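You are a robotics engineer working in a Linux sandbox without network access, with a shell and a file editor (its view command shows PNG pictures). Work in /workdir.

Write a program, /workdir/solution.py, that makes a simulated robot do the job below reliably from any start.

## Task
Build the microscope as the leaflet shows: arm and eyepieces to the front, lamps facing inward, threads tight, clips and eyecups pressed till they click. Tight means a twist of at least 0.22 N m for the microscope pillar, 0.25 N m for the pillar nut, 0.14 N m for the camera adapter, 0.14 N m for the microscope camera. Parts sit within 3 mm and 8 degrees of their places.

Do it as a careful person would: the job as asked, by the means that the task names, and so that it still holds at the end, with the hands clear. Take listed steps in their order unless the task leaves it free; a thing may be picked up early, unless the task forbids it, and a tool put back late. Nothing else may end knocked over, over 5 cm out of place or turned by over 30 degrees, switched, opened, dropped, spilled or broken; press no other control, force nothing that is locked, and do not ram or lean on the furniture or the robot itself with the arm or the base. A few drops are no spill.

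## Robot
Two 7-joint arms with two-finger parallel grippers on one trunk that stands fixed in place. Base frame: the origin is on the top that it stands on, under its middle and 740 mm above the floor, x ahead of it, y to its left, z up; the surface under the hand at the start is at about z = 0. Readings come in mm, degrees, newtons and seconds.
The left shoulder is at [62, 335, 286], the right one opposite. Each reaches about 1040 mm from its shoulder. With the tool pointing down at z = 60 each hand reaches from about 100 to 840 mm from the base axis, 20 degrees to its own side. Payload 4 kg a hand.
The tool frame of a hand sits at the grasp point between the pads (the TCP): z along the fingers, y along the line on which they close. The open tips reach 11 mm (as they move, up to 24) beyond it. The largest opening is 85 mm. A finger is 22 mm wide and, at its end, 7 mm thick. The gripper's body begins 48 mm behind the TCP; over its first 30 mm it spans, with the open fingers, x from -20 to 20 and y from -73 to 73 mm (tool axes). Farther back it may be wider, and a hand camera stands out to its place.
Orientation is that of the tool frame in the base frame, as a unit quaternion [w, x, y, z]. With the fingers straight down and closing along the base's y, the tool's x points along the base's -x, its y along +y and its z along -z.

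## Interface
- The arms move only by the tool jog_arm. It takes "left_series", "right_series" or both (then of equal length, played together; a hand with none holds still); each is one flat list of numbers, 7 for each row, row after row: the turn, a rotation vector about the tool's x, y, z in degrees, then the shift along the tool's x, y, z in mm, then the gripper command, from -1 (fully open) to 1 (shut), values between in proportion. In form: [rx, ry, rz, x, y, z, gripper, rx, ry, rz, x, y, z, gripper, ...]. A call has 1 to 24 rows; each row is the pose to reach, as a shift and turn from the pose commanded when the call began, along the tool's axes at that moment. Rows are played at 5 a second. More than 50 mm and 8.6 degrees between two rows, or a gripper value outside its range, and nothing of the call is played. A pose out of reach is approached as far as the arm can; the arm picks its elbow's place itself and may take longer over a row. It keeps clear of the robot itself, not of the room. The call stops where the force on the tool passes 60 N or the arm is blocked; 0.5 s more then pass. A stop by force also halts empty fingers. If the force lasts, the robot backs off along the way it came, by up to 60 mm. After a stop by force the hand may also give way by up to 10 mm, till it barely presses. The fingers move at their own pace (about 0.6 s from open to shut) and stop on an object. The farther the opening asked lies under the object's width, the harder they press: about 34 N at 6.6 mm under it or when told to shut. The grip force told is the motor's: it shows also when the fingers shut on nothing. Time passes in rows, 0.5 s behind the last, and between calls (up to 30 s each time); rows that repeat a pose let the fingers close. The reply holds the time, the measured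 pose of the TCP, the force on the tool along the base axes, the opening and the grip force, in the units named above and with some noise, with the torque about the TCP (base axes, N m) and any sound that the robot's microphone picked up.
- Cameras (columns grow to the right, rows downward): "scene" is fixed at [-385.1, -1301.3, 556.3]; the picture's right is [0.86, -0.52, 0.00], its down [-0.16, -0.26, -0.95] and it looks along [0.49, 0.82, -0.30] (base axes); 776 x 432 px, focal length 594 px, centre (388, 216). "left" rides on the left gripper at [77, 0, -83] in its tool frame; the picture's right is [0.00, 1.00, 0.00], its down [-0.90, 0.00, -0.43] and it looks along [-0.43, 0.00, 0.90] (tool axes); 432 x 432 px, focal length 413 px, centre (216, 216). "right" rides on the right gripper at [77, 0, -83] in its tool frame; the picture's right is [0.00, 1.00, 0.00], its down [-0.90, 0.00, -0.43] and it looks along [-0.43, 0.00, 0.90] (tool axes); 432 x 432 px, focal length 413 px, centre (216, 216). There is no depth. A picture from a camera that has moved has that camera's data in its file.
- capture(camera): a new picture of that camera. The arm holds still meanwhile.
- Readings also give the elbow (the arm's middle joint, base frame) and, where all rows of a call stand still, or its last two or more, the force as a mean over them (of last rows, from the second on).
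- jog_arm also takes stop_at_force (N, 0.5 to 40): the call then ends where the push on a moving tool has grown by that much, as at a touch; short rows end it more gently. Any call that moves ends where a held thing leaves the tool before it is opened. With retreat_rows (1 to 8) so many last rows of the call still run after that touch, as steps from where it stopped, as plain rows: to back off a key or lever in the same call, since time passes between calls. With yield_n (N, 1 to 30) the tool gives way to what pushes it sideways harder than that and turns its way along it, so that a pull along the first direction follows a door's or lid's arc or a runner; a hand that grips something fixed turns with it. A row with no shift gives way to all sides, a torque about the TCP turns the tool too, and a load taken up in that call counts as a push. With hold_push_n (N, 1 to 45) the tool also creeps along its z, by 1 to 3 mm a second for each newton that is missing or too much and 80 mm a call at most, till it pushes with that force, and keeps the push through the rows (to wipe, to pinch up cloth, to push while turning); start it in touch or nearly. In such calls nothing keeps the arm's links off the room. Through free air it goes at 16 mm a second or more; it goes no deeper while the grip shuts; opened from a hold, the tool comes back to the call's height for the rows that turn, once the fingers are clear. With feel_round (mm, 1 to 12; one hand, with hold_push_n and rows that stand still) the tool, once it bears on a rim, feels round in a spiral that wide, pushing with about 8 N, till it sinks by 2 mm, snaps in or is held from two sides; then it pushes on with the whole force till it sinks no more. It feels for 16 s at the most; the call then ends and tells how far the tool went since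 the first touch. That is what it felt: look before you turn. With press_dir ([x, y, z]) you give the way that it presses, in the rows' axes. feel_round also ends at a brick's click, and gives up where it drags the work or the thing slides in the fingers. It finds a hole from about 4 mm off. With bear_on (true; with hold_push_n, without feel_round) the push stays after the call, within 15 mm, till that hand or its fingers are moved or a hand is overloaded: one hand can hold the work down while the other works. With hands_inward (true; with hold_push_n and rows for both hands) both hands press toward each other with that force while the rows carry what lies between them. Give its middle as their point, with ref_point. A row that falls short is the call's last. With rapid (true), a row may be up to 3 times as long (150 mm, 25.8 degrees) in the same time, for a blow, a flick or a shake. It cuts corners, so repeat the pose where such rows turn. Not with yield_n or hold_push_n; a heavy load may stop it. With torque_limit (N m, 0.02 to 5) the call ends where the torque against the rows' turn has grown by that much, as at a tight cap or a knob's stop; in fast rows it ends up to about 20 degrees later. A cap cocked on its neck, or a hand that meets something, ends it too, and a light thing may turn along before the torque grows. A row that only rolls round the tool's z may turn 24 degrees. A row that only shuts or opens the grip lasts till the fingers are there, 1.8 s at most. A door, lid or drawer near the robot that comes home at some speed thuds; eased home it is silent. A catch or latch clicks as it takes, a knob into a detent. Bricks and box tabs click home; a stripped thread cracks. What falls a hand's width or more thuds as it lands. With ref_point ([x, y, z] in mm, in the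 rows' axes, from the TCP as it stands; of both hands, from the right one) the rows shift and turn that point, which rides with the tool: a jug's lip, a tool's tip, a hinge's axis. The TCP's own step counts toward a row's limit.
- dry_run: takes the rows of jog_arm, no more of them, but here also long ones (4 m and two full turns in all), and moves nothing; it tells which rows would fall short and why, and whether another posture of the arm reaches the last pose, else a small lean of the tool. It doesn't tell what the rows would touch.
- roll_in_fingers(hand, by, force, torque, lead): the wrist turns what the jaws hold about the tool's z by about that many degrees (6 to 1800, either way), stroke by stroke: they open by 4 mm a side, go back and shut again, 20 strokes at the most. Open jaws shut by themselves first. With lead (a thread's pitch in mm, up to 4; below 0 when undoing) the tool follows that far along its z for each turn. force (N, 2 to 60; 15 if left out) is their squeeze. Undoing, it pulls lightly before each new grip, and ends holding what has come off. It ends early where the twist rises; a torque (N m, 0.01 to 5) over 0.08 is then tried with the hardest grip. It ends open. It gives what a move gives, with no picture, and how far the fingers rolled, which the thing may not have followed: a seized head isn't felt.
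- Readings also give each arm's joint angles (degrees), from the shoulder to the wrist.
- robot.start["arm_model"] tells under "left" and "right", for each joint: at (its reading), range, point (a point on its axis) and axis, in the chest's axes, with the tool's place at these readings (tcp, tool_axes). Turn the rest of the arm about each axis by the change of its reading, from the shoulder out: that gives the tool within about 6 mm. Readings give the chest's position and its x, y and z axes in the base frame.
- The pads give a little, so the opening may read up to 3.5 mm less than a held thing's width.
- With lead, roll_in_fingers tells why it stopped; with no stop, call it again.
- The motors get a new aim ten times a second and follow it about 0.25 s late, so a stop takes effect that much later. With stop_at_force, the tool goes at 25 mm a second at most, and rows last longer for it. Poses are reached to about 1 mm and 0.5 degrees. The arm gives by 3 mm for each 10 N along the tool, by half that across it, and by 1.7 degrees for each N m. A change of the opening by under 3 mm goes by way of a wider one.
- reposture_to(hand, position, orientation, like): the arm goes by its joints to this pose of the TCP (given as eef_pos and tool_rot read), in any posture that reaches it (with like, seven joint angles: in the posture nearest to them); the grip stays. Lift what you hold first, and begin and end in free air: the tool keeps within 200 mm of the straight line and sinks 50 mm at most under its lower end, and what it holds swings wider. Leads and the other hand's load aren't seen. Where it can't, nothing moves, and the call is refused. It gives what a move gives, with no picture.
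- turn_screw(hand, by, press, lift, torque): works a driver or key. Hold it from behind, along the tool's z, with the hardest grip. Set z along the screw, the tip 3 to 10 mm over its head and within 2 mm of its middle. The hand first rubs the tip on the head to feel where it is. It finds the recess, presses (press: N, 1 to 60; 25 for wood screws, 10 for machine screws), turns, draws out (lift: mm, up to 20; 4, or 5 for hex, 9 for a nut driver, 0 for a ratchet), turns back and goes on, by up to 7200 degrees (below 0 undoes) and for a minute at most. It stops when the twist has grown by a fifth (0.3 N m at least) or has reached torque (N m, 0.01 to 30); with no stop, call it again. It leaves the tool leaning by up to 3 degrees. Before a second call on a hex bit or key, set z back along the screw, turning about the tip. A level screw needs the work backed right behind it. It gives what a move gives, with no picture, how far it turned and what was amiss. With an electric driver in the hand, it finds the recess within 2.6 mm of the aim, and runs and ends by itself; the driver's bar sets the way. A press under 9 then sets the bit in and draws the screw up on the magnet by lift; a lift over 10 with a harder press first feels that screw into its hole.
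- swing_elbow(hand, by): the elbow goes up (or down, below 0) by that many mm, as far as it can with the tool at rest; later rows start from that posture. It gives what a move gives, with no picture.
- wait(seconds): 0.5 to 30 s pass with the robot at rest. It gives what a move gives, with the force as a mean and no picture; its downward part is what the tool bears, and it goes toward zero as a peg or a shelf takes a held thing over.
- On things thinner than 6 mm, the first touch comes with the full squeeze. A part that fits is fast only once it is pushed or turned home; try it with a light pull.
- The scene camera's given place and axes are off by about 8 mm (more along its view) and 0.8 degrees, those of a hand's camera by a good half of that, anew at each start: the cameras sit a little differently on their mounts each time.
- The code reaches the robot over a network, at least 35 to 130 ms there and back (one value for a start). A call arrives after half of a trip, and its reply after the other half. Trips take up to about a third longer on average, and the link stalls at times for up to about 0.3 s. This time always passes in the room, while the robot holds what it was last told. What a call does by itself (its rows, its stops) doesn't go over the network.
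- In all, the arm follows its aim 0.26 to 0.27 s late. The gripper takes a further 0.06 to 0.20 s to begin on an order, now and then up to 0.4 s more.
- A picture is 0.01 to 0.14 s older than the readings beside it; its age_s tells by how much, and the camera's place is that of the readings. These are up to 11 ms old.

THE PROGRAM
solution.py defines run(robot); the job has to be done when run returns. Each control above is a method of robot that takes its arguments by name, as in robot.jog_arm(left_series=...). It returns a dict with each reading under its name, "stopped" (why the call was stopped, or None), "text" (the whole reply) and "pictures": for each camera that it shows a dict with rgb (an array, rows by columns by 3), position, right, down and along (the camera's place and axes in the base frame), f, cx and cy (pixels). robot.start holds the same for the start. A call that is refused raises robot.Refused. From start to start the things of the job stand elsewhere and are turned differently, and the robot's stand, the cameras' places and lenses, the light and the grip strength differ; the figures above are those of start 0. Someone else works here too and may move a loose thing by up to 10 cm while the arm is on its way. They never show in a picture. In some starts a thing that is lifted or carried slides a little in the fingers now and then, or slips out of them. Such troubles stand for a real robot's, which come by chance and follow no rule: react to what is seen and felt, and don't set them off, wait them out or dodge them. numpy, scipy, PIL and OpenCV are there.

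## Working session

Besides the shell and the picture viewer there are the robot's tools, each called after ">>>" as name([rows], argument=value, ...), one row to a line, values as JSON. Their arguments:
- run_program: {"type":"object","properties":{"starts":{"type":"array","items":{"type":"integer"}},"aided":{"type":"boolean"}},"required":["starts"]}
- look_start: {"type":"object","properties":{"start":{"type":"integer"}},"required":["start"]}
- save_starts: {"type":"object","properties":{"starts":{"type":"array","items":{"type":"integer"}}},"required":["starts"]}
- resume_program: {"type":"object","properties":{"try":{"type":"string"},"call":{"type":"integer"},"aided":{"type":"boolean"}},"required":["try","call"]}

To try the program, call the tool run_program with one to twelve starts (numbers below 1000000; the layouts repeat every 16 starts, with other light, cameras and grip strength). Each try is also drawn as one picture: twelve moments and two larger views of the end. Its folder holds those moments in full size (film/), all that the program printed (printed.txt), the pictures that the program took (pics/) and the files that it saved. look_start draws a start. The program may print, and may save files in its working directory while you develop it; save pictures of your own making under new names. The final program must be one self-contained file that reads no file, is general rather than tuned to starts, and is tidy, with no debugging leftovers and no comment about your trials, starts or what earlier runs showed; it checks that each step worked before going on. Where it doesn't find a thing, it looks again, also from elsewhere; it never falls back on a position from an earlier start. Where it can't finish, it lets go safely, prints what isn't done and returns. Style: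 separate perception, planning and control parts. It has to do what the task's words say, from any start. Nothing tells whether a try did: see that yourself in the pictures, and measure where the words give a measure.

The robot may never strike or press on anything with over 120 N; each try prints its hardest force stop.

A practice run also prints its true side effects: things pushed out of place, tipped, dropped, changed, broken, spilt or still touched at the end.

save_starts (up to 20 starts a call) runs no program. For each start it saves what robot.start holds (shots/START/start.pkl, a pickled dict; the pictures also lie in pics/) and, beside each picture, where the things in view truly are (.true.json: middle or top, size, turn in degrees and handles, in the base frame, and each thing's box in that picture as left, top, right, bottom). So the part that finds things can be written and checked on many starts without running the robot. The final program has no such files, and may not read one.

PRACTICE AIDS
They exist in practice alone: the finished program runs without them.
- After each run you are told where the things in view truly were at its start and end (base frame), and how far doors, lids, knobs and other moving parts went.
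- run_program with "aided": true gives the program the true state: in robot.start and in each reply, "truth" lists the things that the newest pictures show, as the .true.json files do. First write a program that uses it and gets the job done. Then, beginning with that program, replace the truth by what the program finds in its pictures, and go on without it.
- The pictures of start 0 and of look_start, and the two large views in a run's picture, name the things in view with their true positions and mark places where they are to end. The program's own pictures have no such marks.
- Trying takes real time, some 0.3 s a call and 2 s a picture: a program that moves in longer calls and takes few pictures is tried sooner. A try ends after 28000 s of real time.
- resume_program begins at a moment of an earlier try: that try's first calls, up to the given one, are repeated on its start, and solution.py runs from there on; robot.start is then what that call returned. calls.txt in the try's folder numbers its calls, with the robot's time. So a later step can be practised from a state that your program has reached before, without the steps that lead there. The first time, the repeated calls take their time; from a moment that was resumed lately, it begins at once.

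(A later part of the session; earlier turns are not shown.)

```bash
cd /workdir && wc -l src/* && cat src/36_finding.py
```

```text
    19 src/00_head.py
   219 src/10_geometry.py
   270 src/20_models.py
   331 src/30_vision.py
    92 src/34_calibration.py
   616 src/36_finding.py
   530 src/50_planning.py
   183 src/60_control.py
   311 src/62_crew.py
   485 src/64_fitter.py
   230 src/70_job.py
  3286 total


@dataclass(eq=False)
class Part(Body):
    kind: str
    quality: float = 0.0

    @property
    def lean(self):
        return angle_between(self.pose[:3, 2], UP)

    @property
    def plumb(self):
        """Whether it stands square on what bears it, so that its height and its lean are known."""
        return self.lean < 0.5

    @property
    def plausibility(self):
        """The quality, with a preference for large and for upright parts."""
        return self.quality * self.mesh.radius ** 0.1 * (1 - self.lean / 800)


def usual_pose(kind):
    """How a part stands when it is laid out: in its rack or on the desk."""
    return {'disc': shift(z=12), 'clip': shift(z=6.3), 'lamp': shift(z=3.3) @ turn('y', 3)}.get(kind, np.eye(4))


def despun(kind, pose):
    """A round part's pose, turned a little about its axis so that the fingers can close level on it as it lies."""
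    if SYMMETRY[kind] or abs(pose[2, 2]) > 0.9:
        return pose
    return pose @ turn('z', (heading(pose[2]) + SPIN / 2) % SPIN - SPIN / 2)


@lru_cache(maxsize=None)
def resting_poses(kind):
    """The ways in which a part may lie on a flat surface."""
    mesh, poses = MESHES[kind], []
    sideways = [(1, 0, 0)] if SYMMETRY[kind] < 360 else [(0, 1, 0), (0, -1, 0), (1, 0, 0), (-1, 0, 0)]
    for down in [(0, 0, -1), *sideways, (0, 0, 1)]:
        pose = mesh.toppled(np.array(down, float))
        if all(angle_between(pose[2, :3], known[2, :3]) > 20 for known in poses):
            poses.append(shift(*-apply(pose, mesh.mass_centre)[:2]) @ pose)
    return poses[:{'base': 1, 'sleeve': 2, 'collar': 2, 'lamp': 3}.get(kind)]


class Grid:
    """Square cells between two corners of the desk."""

    CELL = 3.0

    def __init__(self, low, high):
        self.low = np.array(low, float)
        self.shape = tuple(np.ceil((high - self.low)[::-1] / self.CELL).astype(int))

    def slices(self, views, images, known, z):
        """For each view, the window of the grid that it covers at a height, and what its image holds there
        where no known thing is in the way."""
        for view, image in zip(views, images):
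            corners = view.on_plane([[0, 0], [0, 1], [1, 0], [1, 1]] * view.size, z)[:, :2]
            cells = np.clip((corners - self.low) / self.CELL, 0, self.shape[::-1]).astype(int)
            (left, top), (right, bottom) = cells.min(0), cells.max(0)
            if left < right and top < bottom and view.eye[2] > z + 40:
                origin = np.r_[self.low + self.CELL * np.array([left, top]), z]
                lens = np.array([[view.focal, 0, view.centre[0]], [0, view.focal, view.centre[1]], [0, 0, 1]])
                warp = lens @ view.pose[:3, :3].T @ np.c_[self.CELL * np.eye(3)[:, :2], origin - view.eye]
                shown = cv2.copyTo(image, (view.background(known)[1] < z + 4).astype(np.uint8))
                yield np.s_[top:bottom, left:right], cv2.warpPerspective(
                    shown, warp, (int(right - left), int(bottom - top)), flags=cv2.INTER_LINEAR | cv2.WARP_INVERSE_MAP)

    def places(self, mask):
        return self.low + self.CELL * np.argwhere(mask)[:, ::-1]

    def footprints(self, bodies, margin=0):
        """The cells under some bodies."""
        mask = np.zeros(self.shape, np.uint8)
        for body in bodies:
            cells = np.rint((body.cloud[:, :2] - self.low) / self.CELL).astype(np.int32)
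            cv2.fillConvexPoly(mask, cv2.convexHull(cells), 1)
        return self.distances(mask > 0) <= margin

    def distances(self, mask):
        """How far each cell is from the marked ones."""
        return self.CELL * cv2.distanceTransform(np.uint8(~mask), cv2.DIST_L2, 5)


class Clutter(Grid):
    """The things in some views that aren't known: how high they may be, and the cells that they cover.
    The views vote, since a thing may look like the desk from some sides."""

    LAYER, LAYERS = 10, 29
    FRONT = 110         # what shows before this line is the robot's stand, or the floor

    def __init__(self, views, low, high, known):
        super().__init__(low, high)
        images = [self.strange_pixels(view, known) for view in views]
        shares = []
        for layer in range(self.LAYERS):
            votes = np.ones((*self.shape, 3), np.float32)
            for window, values in self.slices(views, images, known, layer * self.LAYER):
                votes[window] += values
            shares.append(votes[..., 1] / votes[..., 2])
            if layer == 0:
                strange, seen = votes[..., 0] > 0.7 * votes[..., 2], votes[..., 2] > 200
        foreign = seen & ~self.footprints(known, 12)
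        bulky = morphed(foreign & (shares[0] > 0.45), cv2.MORPH_OPEN, 2)
        balance = np.cumsum(np.array(shares) - 0.75, axis=0)
        self.heights = ((balance.argmax(0) + 1) * self.LAYER * (bulky & (balance.max(0) > 0))).astype(np.float32)
        self.covered = morphed(bulky | strange & foreign, cv2.MORPH_CLOSE, 22) | ~seen

    @staticmethod
    def strange_pixels(view, known):
        """Three masks: the pixels that nothing known explains, the large patches of them, and all pixels."""
        clear, heights = view.background(known)
        strange = (clear < 128) & (heights == 0)
        patches = morphed(morphed(strange, cv2.MORPH_OPEN, 4), cv2.MORPH_CLOSE, 20)
        return 255 * np.dstack([strange, patches, np.ones_like(strange)]).astype(np.uint8)

    def points(self, trimmed_near=()):
        """Points on the things.  Near some bodies, their sides are taken to slope as a card's on its stand."""
        slopes = 2 * (self.distances(self.heights == 0) - 12)
        heights = np.where(self.footprints(trimmed_near, 150), np.minimum(self.heights, slopes), self.heights)
        lowest = cv2.erode(heights, np.ones((7, 7), np.uint8))
        sparse = np.zeros(self.shape, bool)
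        sparse[::3, ::3] = True
        points = np.vstack([np.insert(self.places(sparse & (heights >= z) & (lowest < z + self.LAYER)), 2, z, axis=1)
                            for z in self.LAYER * np.arange(1, self.LAYERS + 1)])
        return points[points[:, 0] > self.FRONT]


class SpareRoom(Grid):
    """How far it is from each cell to the nearest thing."""

    PLACES = np.mgrid[90:600:15, -800:400:15].reshape(2, -1).T.astype(float)

    def __init__(self, low, high, known, covered, tall):
        super().__init__(low, high)
        self.gaps = np.minimum.reduce([self.distances(self.footprints(known)), self.distances(self.marked(covered)) - 10,
                                       self.distances(self.marked(tall[:, :2])) - 80])

    def cells(self, points):
        cells = np.clip(np.rint((points - self.low) / self.CELL), 0, np.array(self.shape[::-1]) - 1).astype(int)
        return cells[..., 1], cells[..., 0]

    def marked(self, points):
        mask = np.zeros(self.shape, bool)
        mask[self.cells(points)] = True
        return mask

    def bare(self, radius):
        """Places with nothing but the desk within a radius."""
        return self.PLACES[self.gaps[self.cells(self.PLACES)] > radius]

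    def best_for(self, outline, wish, keep_off, count):
        """Places for a thing, well apart and away from some points, with costs for being cramped or far from a wish."""
        places, chosen = self.PLACES, []
        gaps = self.gaps[self.cells(places[:, None] + outline)].min(1)
        costs = 2 * ramp(gaps, 55, 12) + 2 * ramp(places[:, 0], 470, 600) + np.linalg.norm(places - wish[:2], axis=1) / 400
        costs[gaps < 12] = np.inf
        for point in keep_off:
            costs[np.linalg.norm(places - point[:2], axis=1) < np.linalg.norm(outline, axis=1).max() + 110] = np.inf
        while len(chosen) < count and costs.min() < np.inf:
            chosen.append((places[costs.argmin()], costs.min()))
            costs[np.linalg.norm(places - chosen[-1][0], axis=1) < 70] = np.inf
        return chosen


def morphed(mask, operation, radius):
    brush = cv2.getStructuringElement(cv2.MORPH_ELLIPSE, (2 * radius + 1,) * 2)
    return cv2.morphologyEx(mask.astype(np.uint8), operation, brush) > 0


class Volume(Grid):
    """What some views show at each point of a grid over the desk: the mean likeness to each material,
    and in the last plane whether any of them sees through that point to the desk or to a known thing."""

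    LAYER, LAYERS = 5.0, 50

    def __init__(self, views, low, high, known):
        super().__init__(low, high)
        self.planes = np.zeros((self.LAYERS, WOOD + 1, *self.shape), np.uint8)
        clears = [view.background(known)[0] for view in views]
        images = [np.dstack([view.likeness[..., :WOOD], np.full_like(clear, 255), clear]) for view, clear in zip(views, clears)]
        for layer, planes in enumerate(self.planes):
            total, clear = np.zeros((*self.shape, WOOD + 1), np.uint16), planes[-1]
            for window, values in self.slices(views, images, known, layer * self.LAYER):
                total[window] += values[..., :-1]
                clear[window] = np.maximum(clear[window], values[..., -1])
            planes[:WOOD] = (total[..., :-1] * (255 / np.maximum(total[..., -1:], 330, dtype=np.float32))).transpose(2, 0, 1)

    def mean_over(self, points, channel=-1):
        """For each place of the grid, the mean of a plane at points that lie so far from it."""
        cells = np.rint(points / [self.CELL, self.CELL, self.LAYER]).astype(int)
        rows, columns = self.shape
        total = np.zeros(self.shape, np.uint16)
        for u, v, layer in cells:
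            if abs(u) < columns and abs(v) < rows and layer < self.LAYERS:
                total[max(-v, 0):rows - max(v, 0), max(-u, 0):columns - max(u, 0)] += \
                    self.planes[layer, channel, max(v, 0):rows - max(-v, 0), max(u, 0):columns - max(-u, 0)]
        return total * np.float32(1 / 255 / len(points))

    def candidates(self, kind, rest, allowed, count=15):
        """The likeliest poses on the allowed cells, with their scores, of a part that lies as in the given pose."""
        patches, shell, core = probes(MESHES[kind], rest)
        strictness = np.clip(120 / (np.ptp(shell[:, 2]) + 5), 1, 6)     # a tall part hides what is round it
        period = SYMMETRY[kind] if rest[2, 2] ** 2 > 0.999 else 360
        yaws = np.linspace(0, period, int(np.radians(period) * np.abs(shell[:, :2]).max() / 7) + 1, endpoint=False)
        best, best_yaw = np.zeros((2, 2, *self.shape), np.float32)
        for yaw in yaws:
            turned, half = turn('z', yaw), int(yaw // 180)
            score = self.mean_over(apply(turned, shell)) ** strictness * (1 - 0.8 * self.mean_over(apply(turned, core)))
            for material, points in patches:
                score *= self.mean_over(apply(turned, points), material) ** (1 / len(patches))
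            best_yaw[half, score > best[half]] = yaw
            best[half] = np.maximum(best[half], score * allowed)
        found = []
        while len(found) < count and best.max() > 0.03:
            half, v, u = peak = np.unravel_index(best.argmax(), best.shape)
            found.append((best[peak], shift(*self.low + self.CELL * np.array([u, v])) @ turn('z', best_yaw[peak]) @ rest))
            cv2.circle(best[half], (int(u), int(v)), 5, 0, -1)
        return found


def probes(mesh, pose):
    """Patches of points on the top of a solid with their materials, points in the air round it, and points in it."""
    points, faces = mesh.scatter(2000)
    points, normals = apply(pose, points), mesh.normals[faces] @ pose[:3, :3].T
    materials, plan = mesh.materials[faces], cKDTree(points[:, :2])
    cover = np.array([points[close, 2].max() for close in plan.query_ball_point(points[:, :2], 2)])
    order = np.argsort(-points[:, 2])
    highest = order[np.unique(np.floor(points[order, :2] / 2), axis=0, return_index=True)[1]]
    top = np.isin(np.arange(len(points)), highest) & (normals[:, 2] > -0.1) & (cover < points[:, 2] + 4)
    upper = points[:, 2] > points[top, 2].max() - 25
    patches = [(material, points[top & (materials == material) & (upper == high)])
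               for material in set(materials) for high in (True, False)]
    patches = [(material, thinned(patch, 30)) for material, patch in patches if len(patch) > 0.08 * top.sum()]
    free = np.all([plan.query((points + distance * normals)[:, :2])[0] > 3.5 for distance in (5.5, 25)], axis=0)
    shell = points + 5.5 * normals
    return patches, thinned(shell[free & (shell[:, 2] > points[:, 2].min())], 70), thinned(points[top] - 2 * UP, 30)


def thinned(items, count):
    return items[np.random.default_rng(0).permutation(len(items))[:count]]


def pixel_index(pixels):
    return tuple(np.rint(pixels).astype(int).T[::-1])


def near(bodies, body, distance=200):
    """The other bodies within a distance of one."""
    return [other for other in bodies if other is not body
            and np.linalg.norm(other.middle[:2] - body.middle[:2]) < distance + other.mesh.radius]


def colour_match(body, views, known):
    """The share of a body's surface that has the right colour in the views."""
    points, faces = body.mesh.scatter(400)
    points, normals = apply(body.pose, points), body.mesh.normals[faces] @ body.pose[:3, :3].T
    right, total = 0.0, 1e-6
    for view in views:
        pixels, _ = view.project(points)
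        weights = (unit(view.eye - points) * normals).sum(1) * view.inside(pixels)
        shown = np.flatnonzero(weights > 0.2)
        shown = shown[~view.hidden(points[shown], [body, *near(known, body), *view.own_parts])]
        materials = body.mesh.materials[faces[shown]]
        likeness = view.likeness[pixel_index(pixels[shown])] / 255
        match = likeness[np.arange(len(shown)), materials]
        mirrored = np.where(materials == CHROME, likeness[:, WOOD] * (normals[shown, 2] < 0.6), 0)
        right += weights[shown] @ np.maximum(match, mirrored)
        total += weights[shown].sum()
    return right / total


def contour_match(body, views, known):
    """The share of a body's contour that lies on edges of the views, and the share with the background beside it."""
    sums = np.full(3, 1e-6)
    for view in views:
        outline = Outline(body, view, near(known, body), 3)
        if len(outline.index):
            beside = outline.pixels + 3.5 * outline.normals
            behind = view.eye + view.rays(beside) * (outline.depths + 2 * body.mesh.radius)[:, None]
            weights = outline.weights * outline.rim * ~view.hidden(behind, [body, *view.own_parts])
            fitness = outline.nearest(np.zeros(len(weights)), 1.2)[1]
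            sums += weights.sum(), weights @ fitness, weights @ view.background(known)[0][pixel_index(beside)] / 255
    return sums[1:] / max(sums[0], 40)
< truncated lines 300-372 >
...)) > 2.5
    return sunk.mean()


def overlap(part, other):
    """Whether two parts claim much of the same room."""
    small, large = sorted((part.cloud, other.cloud), key=len)
    return (cKDTree(large).query(small, distance_upper_bound=3)[0] < 3).mean() > 0.4


class Relief:
    """The heights of the things round a place, up to a ceiling, and the edges in some views that none of them
    explains.  It serves to find a part that has fallen on to things of its own colour."""

    CELL, SIZE = 2.0, 400
    TILTS = np.array([turn('z', yaw) @ turn('y', lean) @ turn('z', -yaw)
                      for lean in (0, 9, 18, 27) for yaw in range(0, 360 if lean else 1, 45)])

    def __init__(self, views, known, centre, reach, ceiling):
        self.views, self.known, self.low = views, known, centre[:2] - self.CELL * self.SIZE / 2
        points = np.vstack([body.cloud for body in known])
        points = points[points[:, 2] < ceiling]
        heights = np.zeros((self.SIZE, self.SIZE), np.float32)
        np.maximum.at(heights, self.cells(points), points[:, 2])
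        self.heights = cv2.erode(cv2.dilate(heights, np.ones((3, 3))), np.ones((4, 4)))
        places = centre[:2] + np.mgrid[-reach:reach:4, -reach:reach:4].reshape(2, -1).T
        places = np.c_[places, self.heights[self.cells(places)]]
        self.places = places[places[:, 2] > 15]
        self.unexplained = [self.unexplained_edges(view) for view in views]

    def cells(self, points):
        return tuple(np.moveaxis(np.clip((points[..., :2] - self.low) / self.CELL, 0, self.SIZE - 1).astype(int), -1, 0))

    def unexplained_edges(self, view):
        steepness = sum(np.square(slope).sum(2) for slope in np.gradient(view.smooth, axis=(0, 1)))
        plain = np.ones(steepness.shape, np.uint8)
        for body in self.known + view.own_parts:
            flat = body.mesh in (MESHES[kind] for kind in ('base', 'disc', 'arm', 'zoom', 'head'))
            pixels = Outline(body, view, most=2000).pixels if flat else view.project(body.cloud)[0]
            for u, v in pixels[view.inside(pixels, -12)]:
                cv2.circle(plain, (round(u), round(v)), 12 if body in view.own_parts else 4, 0, -1)
        return np.sqrt(blur(plain * steepness / (steepness + 200), 2.5))

    def strangeness(self, points):
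        """How near points are to unexplained edges, in all the views."""
        pixels = [np.clip(view.project(points)[0], 0, view.size - 1) for view in self.views]
        return np.mean([image[pixel_index(shown)].T for image, shown in zip(self.unexplained, pixels)], axis=0)

    def draped(self, mesh, rest, places):
        """The poses in which a part sinks lowest at some places, if it may tilt from the way it lies on a plane."""
        poses = self.TILTS @ make_pose(rest[:3, :3], np.zeros(3)) @ shift(*-mesh.mass_centre)
        points = places[:, None, None] + [apply(pose, thinned(mesh.cloud, 120)) for pose in poses]
        lifts = (self.heights[self.cells(points)] - points[..., 2]).max(2)
        best = (lifts + 3 * np.sqrt(1 - self.TILTS[:, 2, 2])).argmin(1)
        return [shift(*place + lift[index] * UP) @ poses[index] for place, lift, index in zip(places, lifts, best)]

    def guesses(self, kind, count):
        """The poses of a fallen part that best account for the unexplained edges."""
        mesh, poses = MESHES[kind], []
        marks = thinned(mesh.edge_samples[0], 60)
        for rest, yaw in itertools.product(resting_poses(kind), range(0, 360, 10)):
            if not yaw or SYMMETRY[kind] or rest[2, 2] ** 2 < 0.999:
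                points = self.places[:, None] + apply(turn('z', yaw) @ rest, marks[:20])
                rough = np.maximum(self.strangeness(points), self.strangeness(points + 10 * UP)).mean(1)
                poses += self.draped(mesh, turn('z', yaw) @ rest, self.places[np.argsort(-rough)[:40]])
        scores = self.strangeness(np.array([apply(pose, marks) for pose in poses])).mean(1)
        return [poses[index] for index in np.argsort(-scores)[:count]]

    def merit(self, part):
        """How well a part explains the views, and edges in them that nothing else does."""
        points = np.vstack([part.middle, *(Outline(part, view, self.known).points for view in self.views)])
        return part.quality * self.strangeness(points).mean()

    def find(self, kind):
        """A part of a kind that lies here, or None."""
        parts = sorted((examine(kind, pose, self.views, self.known) for pose in self.guesses(kind, 40)), key=self.merit)
        best = max((polished(part, self.views, self.known) for part in parts[-5:]), key=self.merit)
        log('relief', kind, best.middle, best.lean, best.quality, self.merit(best), keep=(best, *self.views))  #DEV
        return best if self.merit(best) > 0.21 and best.quality > Desk.POSSIBLE else None


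def find_racks(parts, views):
    """The racks, found from the parts that stand in them."""
    lamps, discs, clips = ([part.pose for part in parts if part.kind == kind and part.lean < 8 and part.pose[2, 3] > least]
                           for kind, least in (('lamp', 1.5), ('disc', 8), ('clip', 5)))
    guesses = [[Body(LAMP_RACK, level_pose(lamp) @ shift(y=-y)) for lamp in lamps for y in SOCKETS],
               [Body(DISC_RACK, shift(*disc[:2, 3]) @ turn('z', heading(clip[:2, 3] - disc[:2, 3]) - heading(post)))
                for disc in discs for clip in clips for post in POSTS
                if abs(np.linalg.norm(clip[:2, 3] - disc[:2, 3]) - np.hypot(*post)) < 5]]
    racks = []
    for bodies in filter(None, guesses):
        fits = [fit_pose(body, views_of(body, views), [1, 1, 0, 0, 0, 1.5], near(parts, body), body.pose) for body in bodies]
        racks.append(Body(bodies[0].mesh, max(fits, key=lambda fit: fit.support).pose))
    return racks


class Desk:
    """What is known of the desk: the parts, loose or built, the things that stay, and the clutter."""

    LOW, HIGH = np.array([-60, -1050]), np.array([760, 500])
    SURE, LIKELY, POSSIBLE = 0.58, 0.48, 0.36       # how well a part must explain the views

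    def __init__(self, shoulders):
        self.fixtures = [Body(MAST, np.eye(4)), *(Body(PEDESTAL, shift(*shoulder[:2])) for shoulder in shoulders)]
        self.racks, self.parts, self.built = [], [], {}
        self.held = None
        self.lost, self.mistakes, self.doubted, self.base_in_doubt = [], [], [], False
        self.clutter = self.least_clutter = self.bumps = np.zeros((0, 3))
        self.covered = np.zeros((0, 2))

    def things(self, without=()):
        return [body for body in self.fixtures + self.racks + self.parts if body not in (*without, self.held)]

    def loose(self):
        return [part for part in self.parts if part not in self.built.values() and part is not self.held]

    def missing(self):
        wanted = Counter(['base', *(step.kind for step in STEPS)])
        return wanted - Counter(part.kind for part in self.parts)

    def take_stock(self, views):
        """Finds the parts, their racks and the clutter in views of the whole desk."""
        for least, tries in ((self.SURE, 8), (self.LIKELY, 30)):
            self.search(views, self.LOW, self.HIGH, least, tries)
        self.racks += [rack for rack in find_racks(self.loose(), views) if all(rack.mesh is not old.mesh for old in self.racks)]
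        for part in self.loose():
            places = self.rack_places(part.kind)
            if places and min(gap(part.pose, place)[0] for place in places) > 6:
                self.parts.remove(part)
        self.search(views, self.LOW, self.HIGH, self.POSSIBLE, 50, fallen=True)
        clutter = Clutter(views, self.LOW, self.HIGH, self.things())
        self.clutter, self.least_clutter = clutter.points(), clutter.points(self.parts)
        self.covered = clutter.places(clutter.covered)

    def search_near(self, views, place, reach, hints=()):
        """Looks for the missing parts round a place, also where they were believed to be."""
        low, high = np.maximum(place[:2] - reach, self.LOW), np.minimum(place[:2] + reach, self.HIGH)
        if not hints:
            self.search(views, low, high, self.SURE + 0.05, 6)
        least = self.LIKELY if len(views) < 2 else self.POSSIBLE - 0.1 * any(map(self.shows_poorly, hints))
        self.search(views, low, high, least, 30, fallen=True, hints=hints)

    def search_on_top(self, views, place, reach, ceiling):
        """Looks for the missing parts on what is built round a place, up to a height."""
        relief = Relief(views, self.things(), place, reach, ceiling)
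        for kind in self.missing() if len(views) > 1 else ():
            part = relief.find(kind)
            if part and not any(overlap(part, other) for other in self.loose() + self.mistakes):
                self.parts.append(part)

    def search(self, views, low, high, least, tries, fallen=False, hints=()):
        """Adds the missing parts that show between two corners of the desk."""
        missing, known = self.missing(), self.things()
        if not missing:
            return
        volume, pool = Volume(views, low, high, known), []
        for kind, count in missing.items():
            found, good = [], []
            for pose in [hint.pose for hint in hints if hint.kind == kind] + self.rack_places(kind) \
                    + self.guesses(volume, kind, fallen)[:tries]:
                found.append(examine(kind, pose, views, known))
                if found[-1].quality > 0.62 and not any(overlap(found[-1], part) for part in good):
                    good.append(found[-1])
                if len(good) == count and not fallen:
                    break
            found.sort(key=lambda part: -part.quality)
            pool += [polished(part, views, known) if fallen and rank < 4 * count and part.quality > 0.15 else part
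                     for rank, part in enumerate(found)]
        for part in sorted(pool, key=lambda part: -part.plausibility):
            rivals = self.loose() + [other for other in [*self.built.values(), *self.mistakes] if other.kind == part.kind]
            if (part.quality > least + 0.12 * (part.kind == 'clip') and self.missing()[part.kind]
                    and not any(overlap(part, other) for other in near(rivals, part, 100))):
                self.parts.append(part)
                if part.kind == 'base':
                    self.built['base'] = part
                elif hints and not part.plumb:
                    part.pose = grounded(part, views, known)

    def racks_of(self, kind):
        return [rack for rack in self.racks if rack.mesh is {'lamp': LAMP_RACK, 'clip': DISC_RACK}.get(kind)]

    def rack_places(self, kind):
        """The poses that a part may have in its rack."""
        places = [shift(y=y) for y in SOCKETS] if kind == 'lamp' else \
            [shift(*post) @ turn('z', yaw) for post in POSTS for yaw in range(0, 360, 20)]
        return [rack.pose @ place @ usual_pose(kind) for rack in self.racks_of(kind) for place in places]

    def guesses(self, volume, kind, fallen):
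        """Poses at which a part may be, the likeliest first."""
        base, racks = [self.built['base']] if 'base' in self.built else [], self.racks_of(kind)
        on_base = volume.footprints(base)
        free = ~volume.footprints([part for part in self.things() if isinstance(part, Part) and part not in base
                                   and part.cloud[:, 2].min() < 60 and part.kind != 'disc'] + self.fixtures[1:])
        options = [] if racks else [(usual_pose(kind), free & ~on_base, 1)]
        if fallen:
            regions = (0, ~on_base, 1), (20, on_base, 1), (0, volume.footprints(racks, 45) & ~on_base, 3)
            options += [(shift(z=z) @ pose, free & cells, weight) for pose in resting_poses(kind)
                        for z, cells, weight in regions if cells.any()]
        found = []
        for rest, allowed, weight in options:
            for score, pose in volume.candidates(kind, rest, allowed, 15 if fallen else 30):
                centre = apply(pose, MESHES[kind].mass_centre)
                raised = any(over(rack, centre) for rack in self.racks) and not np.allclose(rest, usual_pose(kind))
                found.append((score * weight, shift(z=3 if raised else 0) @ pose))
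        return [pose for _, pose in sorted(found, key=lambda entry: -entry[0])]

    def review(self, views, wanted=None):
        """Checks the loose parts that the views show well, and forgets those that aren't there any more."""
        for part in self.loose():
            known = self.things([part])
            showing = [view for view in views_of(part, views, known) if part is wanted or shows_well(view, part, known)]
            if showing:
                seen = examine(part.kind, part.pose, showing, known, freedom=0.4)
                strict, lenient = (0.33, 0.2) if part is wanted else (0.2, 0.0)
                if seen.quality < (lenient if self.shows_poorly(part) else strict):
                    self.doubted.append(part.middle)
                    self.forget(part)
                elif part is wanted or gap(seen.pose, part.pose)[0] > 3 and seen.quality > self.LIKELY:
                    part.pose, part.quality = seen.pose, seen.quality

    def shows_poorly(self, part):
        """Whether a part was doubted before at the place where it has now been found again."""
        return any(np.linalg.norm(part.middle - place) < 10 for place in self.doubted)

    def forget(self, part):
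        self.parts.remove(part)
        self.lost.append(part.middle)

    def move_built(self, name, pose):
        """Notes a new pose of a built part, and of all that is built on it."""
        change = pose @ inverse(self.built[name].pose)
        moved = {name}
        for step in STEPS:
            if step.onto in moved and step.name in self.built:
                moved.add(step.name)
        for other in moved:
            self.built[other].pose = change @ self.built[other].pose

    def spare_room(self, without=()):
        """The bare parts of the desk.  The dark and cramped corners beside tall clutter don't count."""
        return SpareRoom(self.LOW, self.HIGH, self.things(without), self.covered, self.clutter[self.clutter[:, 2] > 100])

    def back_wall(self):
        """Points that bound the room behind the parts, which the cameras don't look at."""
        x = max([590, *(part.middle[0] for part in self.parts if part is not self.held)]) + 75
        return np.mgrid[x:x + 1, -1100:800:30, 0:720:30].reshape(3, -1).T


def over(body, point):
    local = apply(inverse(body.pose), point)
    return (local[:2] > body.mesh.low[:2]).all() and (local[:2] < body.mesh.high[:2]).all()


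def shows_well(view, body, known):
    """Whether a view shows most of a body, and from above."""
    points = thinned(body.cloud, 60)
    shown = view.inside(view.project(points)[0], 6) & ~view.hidden(points, view.own_parts + near(known, body))
    return shown.mean() > 0.8 and angle_between(view.eye - body.middle, UP) < 48
```

```bash
cd /workdir && sed -n 268,345p src/36_finding.py
```

```text
        match = likeness[np.arange(len(shown)), materials]
        mirrored = np.where(materials == CHROME, likeness[:, WOOD] * (normals[shown, 2] < 0.6), 0)
        right += weights[shown] @ np.maximum(match, mirrored)
        total += weights[shown].sum()
    return right / total


def contour_match(body, views, known):
    """The share of a body's contour that lies on edges of the views, and the share with the background beside it."""
    sums = np.full(3, 1e-6)
    for view in views:
        outline = Outline(body, view, near(known, body), 3)
        if len(outline.index):
            beside = outline.pixels + 3.5 * outline.normals
            behind = view.eye + view.rays(beside) * (outline.depths + 2 * body.mesh.radius)[:, None]
            weights = outline.weights * outline.rim * ~view.hidden(behind, [body, *view.own_parts])
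            fitness = outline.nearest(np.zeros(len(weights)), 1.2)[1]
            sums += weights.sum(), weights @ fitness, weights @ view.background(known)[0][pixel_index(beside)] / 255
    return sums[1:] / max(sums[0], 40)


def views_of(body, views, known=(), count=4):
    """The views that show a body best."""
    top = np.r_[body.middle[:2], body.cloud[:, 2].max()]

    def shows(view):
        pixel, depth = view.project(body.middle)
        return depth > 60 and view.inside(pixel, 8) and not view.hidden(top[None], view.own_parts + near(known, body))[0]

    def distance(view):
        pixel, depth = view.project(body.middle)
        return depth * (1 + (np.abs(pixel - view.centre).max() / view.centre[0]) ** 4)

    return sorted(filter(shows, views), key=distance)[:count]


def examine(kind, pose, views, known, freedom=1.0):
    """Fits a part near a pose and judges how well it explains the views.
    The freedom tells how far its height and its lean may still be off."""
    part = Part(MESHES[kind], pose, kind)
    views, others = views_of(part, views, known), near(known, part)
    turning = 250 / part.mesh.radius if SYMMETRY[kind] or 5 < part.lean < 175 else 0
    freedom *= not part.plumb
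    if kind == 'lamp' and part.lean < 10:
        others.append(Body(SOCKET, level_pose(pose)))
    for _ in range(2 if views else 0):
        fit = fit_pose(part, views, [2.5, 2.5, 1.5 * freedom, 2.5 * freedom, 2.5 * freedom, turning], others)
        moved, part.pose = gap(part.pose, fit.pose), fit.pose
        edged, free = contour_match(part, views, known)
        part.quality = np.sqrt(fit.support * edged * free * colour_match(part, views, known))
        part.quality *= 1 - min(3 * sunk_share(part, others), 0.6)
        if part.quality < 0.2 or (moved[0] < 3 and moved[1] < turning + 1):
            break
    part.pose = shift(z=max(-part.cloud[:, 2].min(), 0)) @ despun(kind, part.pose)
    return part


def polished(part, views, known):
    """The part fitted on, free to lean on other things, for as long as that explains the views better."""
    best = part
    for _ in range(4):
        part = examine(part.kind, part.pose @ turn('x', 0.6 * part.plumb), views, known, freedom=2.5)
        if part.quality > best.quality + (0.08 if best.plumb else 0.01):
            best = part
        elif part.quality < best.quality + 0.01:
            break
    return best


def grounded(part, views, known):
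    """The pose of a part as it can rest: flat on the desk if nothing is near it, or else let down on what is under it."""
    points = part.cloud
    below = np.vstack([[[0, 0, -99]], *(other.cloud for other in near(known, part, part.mesh.radius))])
    if cKDTree(below).query(points)[0].min() > 6:
        rest = part.mesh.toppled(-part.pose[2, :3])
        tilt = Rotation.align_vectors([UP], [part.pose[:3, :3] @ rest[2, :3]])[0].as_matrix()
        flat = Body(part.mesh, make_pose(tilt @ part.pose[:3, :3], rest[:3, 3]))
        starts = [shift(*(part.middle - flat.middle)[:2] + offset) @ flat.pose for offset in [(0, 0), *ring(3, 4)]]
```

```bash
cd /workdir && cat src/62_crew.py
```

```text
class Crew:
    """Both arms at the desk.  One moves and looks while the other waits out of its way."""

    PARKS = {'left': (35, 330, 400, 0, 0, 0), 'right': (-80, 400, 380, 0, 0, 0)}
    HUBS = {'left': (-15, 400, 420, 0, 0, 0), 'right': (10, 400, 420, 0, 0, 0)}

    # For the parts that show their places well: how far they may have shifted and turned,
    # and how many pixels of their outline it takes to tell.
    PLAY = {'base': (1.2, 0.4, 150), 'clip': (0.7, 6, 80), 'arm': (1.2, 2, 500), 'zoom': (1.0, 0, 250),
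            'head': (1.2, 6, 500), 'camera': (0.7, 4, 150)}

    def __init__(self, robot):
        readings, self.refusal = dict(robot.start), robot.Refused
        self.sounds, self.offsets = [], itertools.cycle((40, -50, 90, 0))
        self.hands = {side: Hand(robot, readings, self.sounds, side) for side in self.PARKS}
        self.parks = {side: hand.linkage.pose(self.PARKS[side]) for side, hand in self.hands.items()}
        self.desk = Desk([hand.linkage.shoulder for hand in self.hands.values()])
        self.planner = Planner({side: hand.linkage for side, hand in self.hands.items()},
                               {side: hand.mount for side, hand in self.hands.items()})

    def other(self, hand):
        return self.hands['left' if hand.side == 'right' else 'right']

    def heard_last(self, *sounds):
        return bool(self.sounds) and self.sounds[-1] in sounds

    def room(self, side, without=(), wary=True, slack=0.0):
        """What an arm must keep clear of."""
        desk, other = self.desk, self.other(self.hands[side])
        return Room([arm_cloud(other.linkage, self.parks[other.side]), desk.back_wall(), desk.bumps,
                     desk.clutter if wary else desk.least_clutter, *(body.cloud for body in desk.things(without))], slack)

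    def rooms(self, without=(), wary=True, slack=0.0):
        return {side: self.room(side, without, wary, slack) for side in self.hands}

    def stops(self, part, rests, wish, keep_off=(), count=11):
        """Stations on free places for a part in some poses, with their costs, as near to a wish as may be."""
        spare, stations = self.desk.spare_room([part]), []
        for rest, fee in rests:
            period = SYMMETRY[part.kind] if rest[2, 2] > 0.999 and part is not self.desk.held else 360
            for yaw in range(0, period, 45) or (0,):
                pose = turn('z', yaw) @ rest
                outline = apply(pose, thinned(part.mesh.cloud, 150))[:, :2]
                stations += [Station(shift(*place) @ pose, 40 * UP, 0.3, fee + cost)
                             for place, cost in spare.best_for(outline, np.array(wish), keep_off, count)]
        return stations

    def route(self, hand, start, goal, boxes, without=(), loaded=False):
        """The poses of a clear way for a hand, or None."""
        routers = (Router(hand.linkage, self.room(hand.side, without, wary), boxes, start, goal) for wary in (True, False))
        return next(filter(None, (router.find(loaded) for router in routers)), None)

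    def passage(self, hand, goal, boxes, loaded=False):
        """A clear way from where a hand is.  If the arm can't follow the nearest one, it leads
        back to where the hand came from or through the free air ahead, where that helps."""
        nearest = self.route(hand, hand.pose, goal, boxes, loaded=loaded)
        if nearest and hand.reaches(spaced(nearest, 20)):
            return nearest
        hub = hand.linkage.pose(self.HUBS[hand.side])
        for stops in ([hand.came_from], [hub], [hand.came_from, hub]):
            legs = [self.route(hand, a, b, boxes) for a, b in zip([hand.pose, *stops], [*stops, goal])]
            if all(legs) and hand.reaches(spaced(sum(legs, []), 23)):
                log('detour', hand.side, len(stops), stops[0] is hub)  #DEV
                return sum(legs, [])
        log('no passage', hand.side, bool(nearest), hand.robot.last_text)  #DEV
        return nearest

    def travel(self, hand, goal, load=None):
        """Takes a hand, with the bounds of its load, to a pose, over the things in between."""
        if goal is not self.parks[hand.side]:
            self.park(self.other(hand))
        boxes = hand_boxes(85) if load is None else np.vstack([hand_boxes(hand.width), load])
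        for _ in range(3):
            if load is None and hand.contorted:
                self.untwist(hand)
            route = self.passage(hand, goal, boxes, loaded=load is not None)
            if route is None:
                raise Trouble('there is no clear way for the arm')
            stopped = hand.follow(route)
            if stopped and 'held thing' in stopped:
                raise Trouble('the part has slipped out of the fingers')
            if stopped or np.linalg.norm(hand.read('ft_force')) > 25:
                self.back_out(hand, route)
                raise Trouble(f'the {hand.side} arm has met something')
            hand.raise_elbow()
            distance, angle = gap(hand.pose, goal)
            if distance < 8 and angle < 4:
                hand.came_from = route[0] if gap(route[0], goal)[0] > 100 else hand.came_from
                return
            log('short', hand.side, distance, angle, hand.read('joint angles'), hand.readings['text'][-300:])  #DEV
        self.planner.shunned.append((hand.side, goal @ shift(z=STAND_OFF), 3.0))
        raise Trouble(f'the {hand.side} arm fell short of its goal')

    def back_out(self, hand, route):
        """Notes that something is in the way where a hand is, and takes it back along its route."""
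        reached = min(range(len(route)), key=lambda index: np.dot(gap(route[index], hand.pose), [1, 3]))
        bumps = apply(hand.pose, hand_boxes(hand.width)[-4:].mean(2))
        log('bump', hand.side, hand.pose[:3, 3], hand.pose[:3, 2], hand.read('ft_force'), reached, len(route))  #DEV
        hand.follow([hand.pose, *route[max(reached - 1, 0)::-1]], 25)
        if Room([bumps]).clearance(hand.pose, hand_boxes(85)) > 10:
            self.desk.bumps = np.vstack([self.desk.bumps, bumps])

    def untwist(self, hand):
        """Brings an arm back to its usual kind of posture, if it can get high enough over the things round it."""
        high = hand.linkage.pose((hand.linkage.posture(self.parks[hand.side])[0], 400, 480, 0, 0, 0))
        points = np.vstack([self.desk.clutter, *(part.cloud for part in self.desk.parts)])
        top = points[np.linalg.norm(points[:, :2] - hand.pose[:2, 3], axis=1) < 400, 2].max(initial=0)
        if hand.pose[2, 3] < top + 100:
            hand.follow(self.route(hand, hand.pose, shift(z=top + 120 - hand.pose[2, 3]) @ hand.pose, hand_boxes(85))
                        or [hand.pose] * 2)
        log('untwist', hand.side, hand.pose[:3, 3], top, hand.read('joint angles'))  #DEV
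        if hand.pose[2, 3] > top + 70:
            with contextlib.suppress(self.refusal):
                hand.reposture(high)

    def park(self, hand):
        if gap(hand.pose, self.parks[hand.side])[0] > 20:
            self.travel(hand, self.parks[hand.side])

    def get_ready(self):
        """Brings both arms to their waiting places with the elbows up, and notes how hard they grip."""
        for hand in self.hands.values():
            hand.slide((390 - hand.pose[2, 3]) * UP)
        forces = []
        for side in ('right', 'left'):
            hand = self.hands[side]
            try:
                hand.reposture(self.parks[side])
            except hand.robot.Refused:
                self.park(hand)
            hand.set_opening(0)
            forces.append(float(hand.read('finger_force')))
            hand.aim_fingers(85)
        self.planner.strength = max(forces)
        log('strength', forces)  #DEV

    def look_at(self, target, distance, slant, roll, sides=None, earlier=()):
        """A view of a target in a list, which is empty if no arm can take it."""
        target = np.array(target, float)
        options = [(*self.planner.viewpoint(side, self.room(side), target, distance, slant, roll, earlier), side)
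                   for side in sides or self.hands]
        cost, pose, side = min(options, key=lambda option: option[0])
        if cost > 3.5:
            log('no viewpoint', target, distance, slant, roll, cost)  #DEV
            return []
        self.hands[side].aim_fingers(85)
        try:
            self.travel(self.hands[side], pose)
        except Trouble as trouble:
            print(f'A look is left out: {trouble}.')
            return []
        return [self.hands[side].look()]

    def survey(self, offset=0):
        """Views of the whole desk, row by row, and of its front edge."""
        views = []
        for side, rows, edge in (('left', (290, 100, -90), [(50, -150)]),
                                 ('right', (-850, -660, -470, -280), [(50, 150), (0, -560)])):
            for number, y in enumerate(rows):
                way = 1 if number % 2 else -1
                for x, slant, roll in [(130, 22, -45), (330, 10, 0), (530, 0, 45)][::-way]:
                    views += self.look_at((x + offset / 3, y - offset, 0), 470, slant, roll * way, [side])
            for x, y in edge:
                views += self.look_at((x, y + offset / 3, 0), 470, 0, offset / 2, [side])
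        return views

    def calibrate(self, views):
        errors = calibrate(views, {side: hand.mount_error for side, hand in self.hands.items()})
        for side, hand in self.hands.items():
            hand.mount_error = errors[side]
            log('mount', side, to_twist(errors[side]))  #DEV

    def take_stock(self):
        """Finds the parts, and finds from close looks at the bare desk how the cameras sit."""
        views = self.survey()
        self.calibrate(views)
        self.desk.take_stock(views)
        log_parts(self.desk, views)  #DEV
        if self.desk.missing():
            views += self.survey(offset=80)
            self.calibrate(views)
            self.desk.take_stock(views)
            log_parts(self.desk, views)  #DEV
        for side in ('right', 'left'):
            for place in self.bare_places(side)[:4]:
                close = [view for roll in (-70, 0, 70) for view in self.look_at(place, 190, 25.5, roll, [side])]
                views += close
                if len(close) == 3:
                    break
        self.calibrate(views)
        if 'base' not in self.desk.built:
            raise Trouble('the base is not to be seen')
        self.locate('base', views_of(self.desk.built['base'], views, count=8), loose=True)

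    def bare_places(self, side):
        """Free places of the desk, first those that an arm reaches with ease."""
        shoulder, spare = self.hands[side].linkage.shoulder, self.desk.spare_room()
        places = [np.r_[place, 0] for radius in (80, 52) for place in sorted(
            spare.bare(radius)[::3], key=lambda place: abs(np.linalg.norm(place - shoulder[:2]) - 450))]
        room = self.room(side)
        return list(itertools.islice((place for place in places if all(
            self.planner.viewpoint(side, room, place, 190, 25.5, roll)[0] < 1 for roll in (-70, 0, 70))), 4))

    def look_round(self, target, distance, rolls=(-70, 0, 70)):
        """Views of a target from several sides."""
        views = []
        for farther, slant in ((0, 20), (110, 10)):
            for roll in rolls if len(views) < 2 else ():
                views += self.look_at(target, distance + farther, slant, roll, earlier=views)
        return views

    def locate(self, name, views, loose=False):
        """Corrects the place of a built part from views, by way of the nearest part that shows it well;
        returns whether they showed it.  If the look is loose or the fit poor, it may have moved farther."""
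        desk = self.desk
        while desk.built[name].kind not in self.PLAY:
            name = STEP_OF[name].onto
        part, others = desk.built[name], [other for other in desk.built.values() if other is not desk.built[name]]
        play, turning, length = self.PLAY[part.kind]

        def fits(mesh, scale, yaws):
            return [fit_pose(Body(mesh, part.pose @ turn('z', yaw * turning)), views, [scale * play] * 2 + [0, 0, 0, turning],
                             others, part.pose) for yaw in yaws if views]

        fit = max(fits(LANDMARKS[part.kind], 1, [0]), key=lambda fit: fit.support, default=Fit(part.pose, 0, 0))
        if loose or fit.support < 0.45:
            wider = max(fits(LANDMARKS[part.kind], 2, (0, -2.5, 2.5, -5, 5)), key=lambda fit: fit.support, default=fit)
            fit = wider if wider.support > fit.support + 0.05 else fit
        log('locate', name, to_twist(inverse(part.pose) @ fit.pose), fit.support, round(fit.length), keep=views and (Body(LANDMARKS[part.kind], fit.pose), *views))  #DEV
        if fit.length > length and fit.support > 0.33:
            desk.move_built(name, fit.pose)
            return True
        if fit.length > length and name == 'base' and fits(part.mesh, 2, [0])[0].support < 0.33:
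            desk.base_in_doubt = True
            raise Trouble('the base is not where it was')
        return False

    def find_base(self):
        """Looks for the base, and for what is built on it, round where it was."""
        desk, base = self.desk, self.desk.built['base']
        views = self.look_round(base.middle, 480)
        known = desk.things(desk.built.values())
        volume = Volume(views, base.middle[:2] - 260, base.middle[:2] + 260, known)
        guesses = [base.pose, *(pose for _, pose in volume.candidates('base', np.eye(4), True, 8))]
        fits = [fit_pose(Body(base.mesh, pose), views, [3, 3, 0, 0, 0, 2], known) for pose in guesses]
        best = max(fits, key=lambda fit: fit.support - gap(fit.pose, base.pose)[1] / 1000)
        log('find base', to_twist(inverse(base.pose) @ best.pose), best.support)  #DEV
        if best.support > 0.35:
            desk.move_built('base', best.pose)
        desk.base_in_doubt = False
        self.locate('base', views, loose=True)
        top = list(desk.built)[-1]
        self.locate(top, self.look_round(desk.built[top].middle, 280, (-45, 45)), loose=True)

    def find_in_guide(self, step, seat, least=Desk.LIKELY):
        """A part that was lost near its seat and is in the guide there, or None.  One that lies beside it is noted."""
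        desk = self.desk
        if not desk.lost or np.linalg.norm(desk.lost[-1][:2] - seat[:2, 3]) > 130:
            return None
        views = self.look_round(apply(seat, MESHES[step.kind].middle), 200 + MESHES[step.kind].radius)
        heights = np.arange(0, min(step.mouth, 24) + 1, 2.0)
        yaws = range(-30, 31, 15) if step.kind in ('clip', 'arm', 'head', 'camera') else (0,)
        part = max((examine(step.kind, seat @ shift(z=z) @ turn('z', yaw), views, desk.things(), 0.3)
                    for z in heights for yaw in yaws), key=lambda part: part.quality)
        offset = to_twist(inverse(seat) @ part.pose)
        log('in guide', offset, part.quality, keep=views and (part, *views))  #DEV
        if part.quality < least or np.linalg.norm(offset[:2]) > 4:
            desk.search_on_top(views, seat[:3, 3], 70, np.inf)
            return None
        desk.parts.append(part)
        desk.lost.pop()
        return part

    def find_missing(self):
        """Looks for the missing parts: round where they were last, then on the base, then all over the desk."""
        desk = self.desk
        while desk.lost:
            place = desk.lost.pop()
            if desk.missing():
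                views = self.look_round(place * [1, 1, 0], 430)
                desk.review(views)
                desk.search_near(views, place, 220)
                log_parts(desk, views)  #DEV
        if desk.missing():
            stage = apply(desk.built['base'].pose, 25 * UP)
            desk.search_on_top(self.look_round(stage, 250), stage, 140, 45)
        if desk.missing():
            views = self.survey(next(self.offsets))
            desk.review(views)
            desk.take_stock(views)
            desk.lost.clear()
            if desk.missing():
                desk.mistakes.clear()
            log_parts(desk, views)  #DEV

    def inspect(self, part):
        """Takes a close look at a part that lies askew or was poorly seen, and finds it anew."""
        views = self.look_round(part.middle, 200 + part.mesh.radius)
        if len(views) > 1:
            self.desk.forget(part)
            self.desk.search_near(views, part.middle, 40 + part.mesh.radius, [part])
            log_parts(self.desk, views, part.kind)  #DEV
            if self.desk.missing()[part.kind]:
                self.desk.mistakes.append(part)
                self.desk.doubted.append(part.middle)
                raise Trouble(f'the {part.kind} is not where it seemed to be')
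            self.desk.lost.pop()
            part = [other for other in self.desk.parts if other.kind == part.kind][-1]
        return part
```

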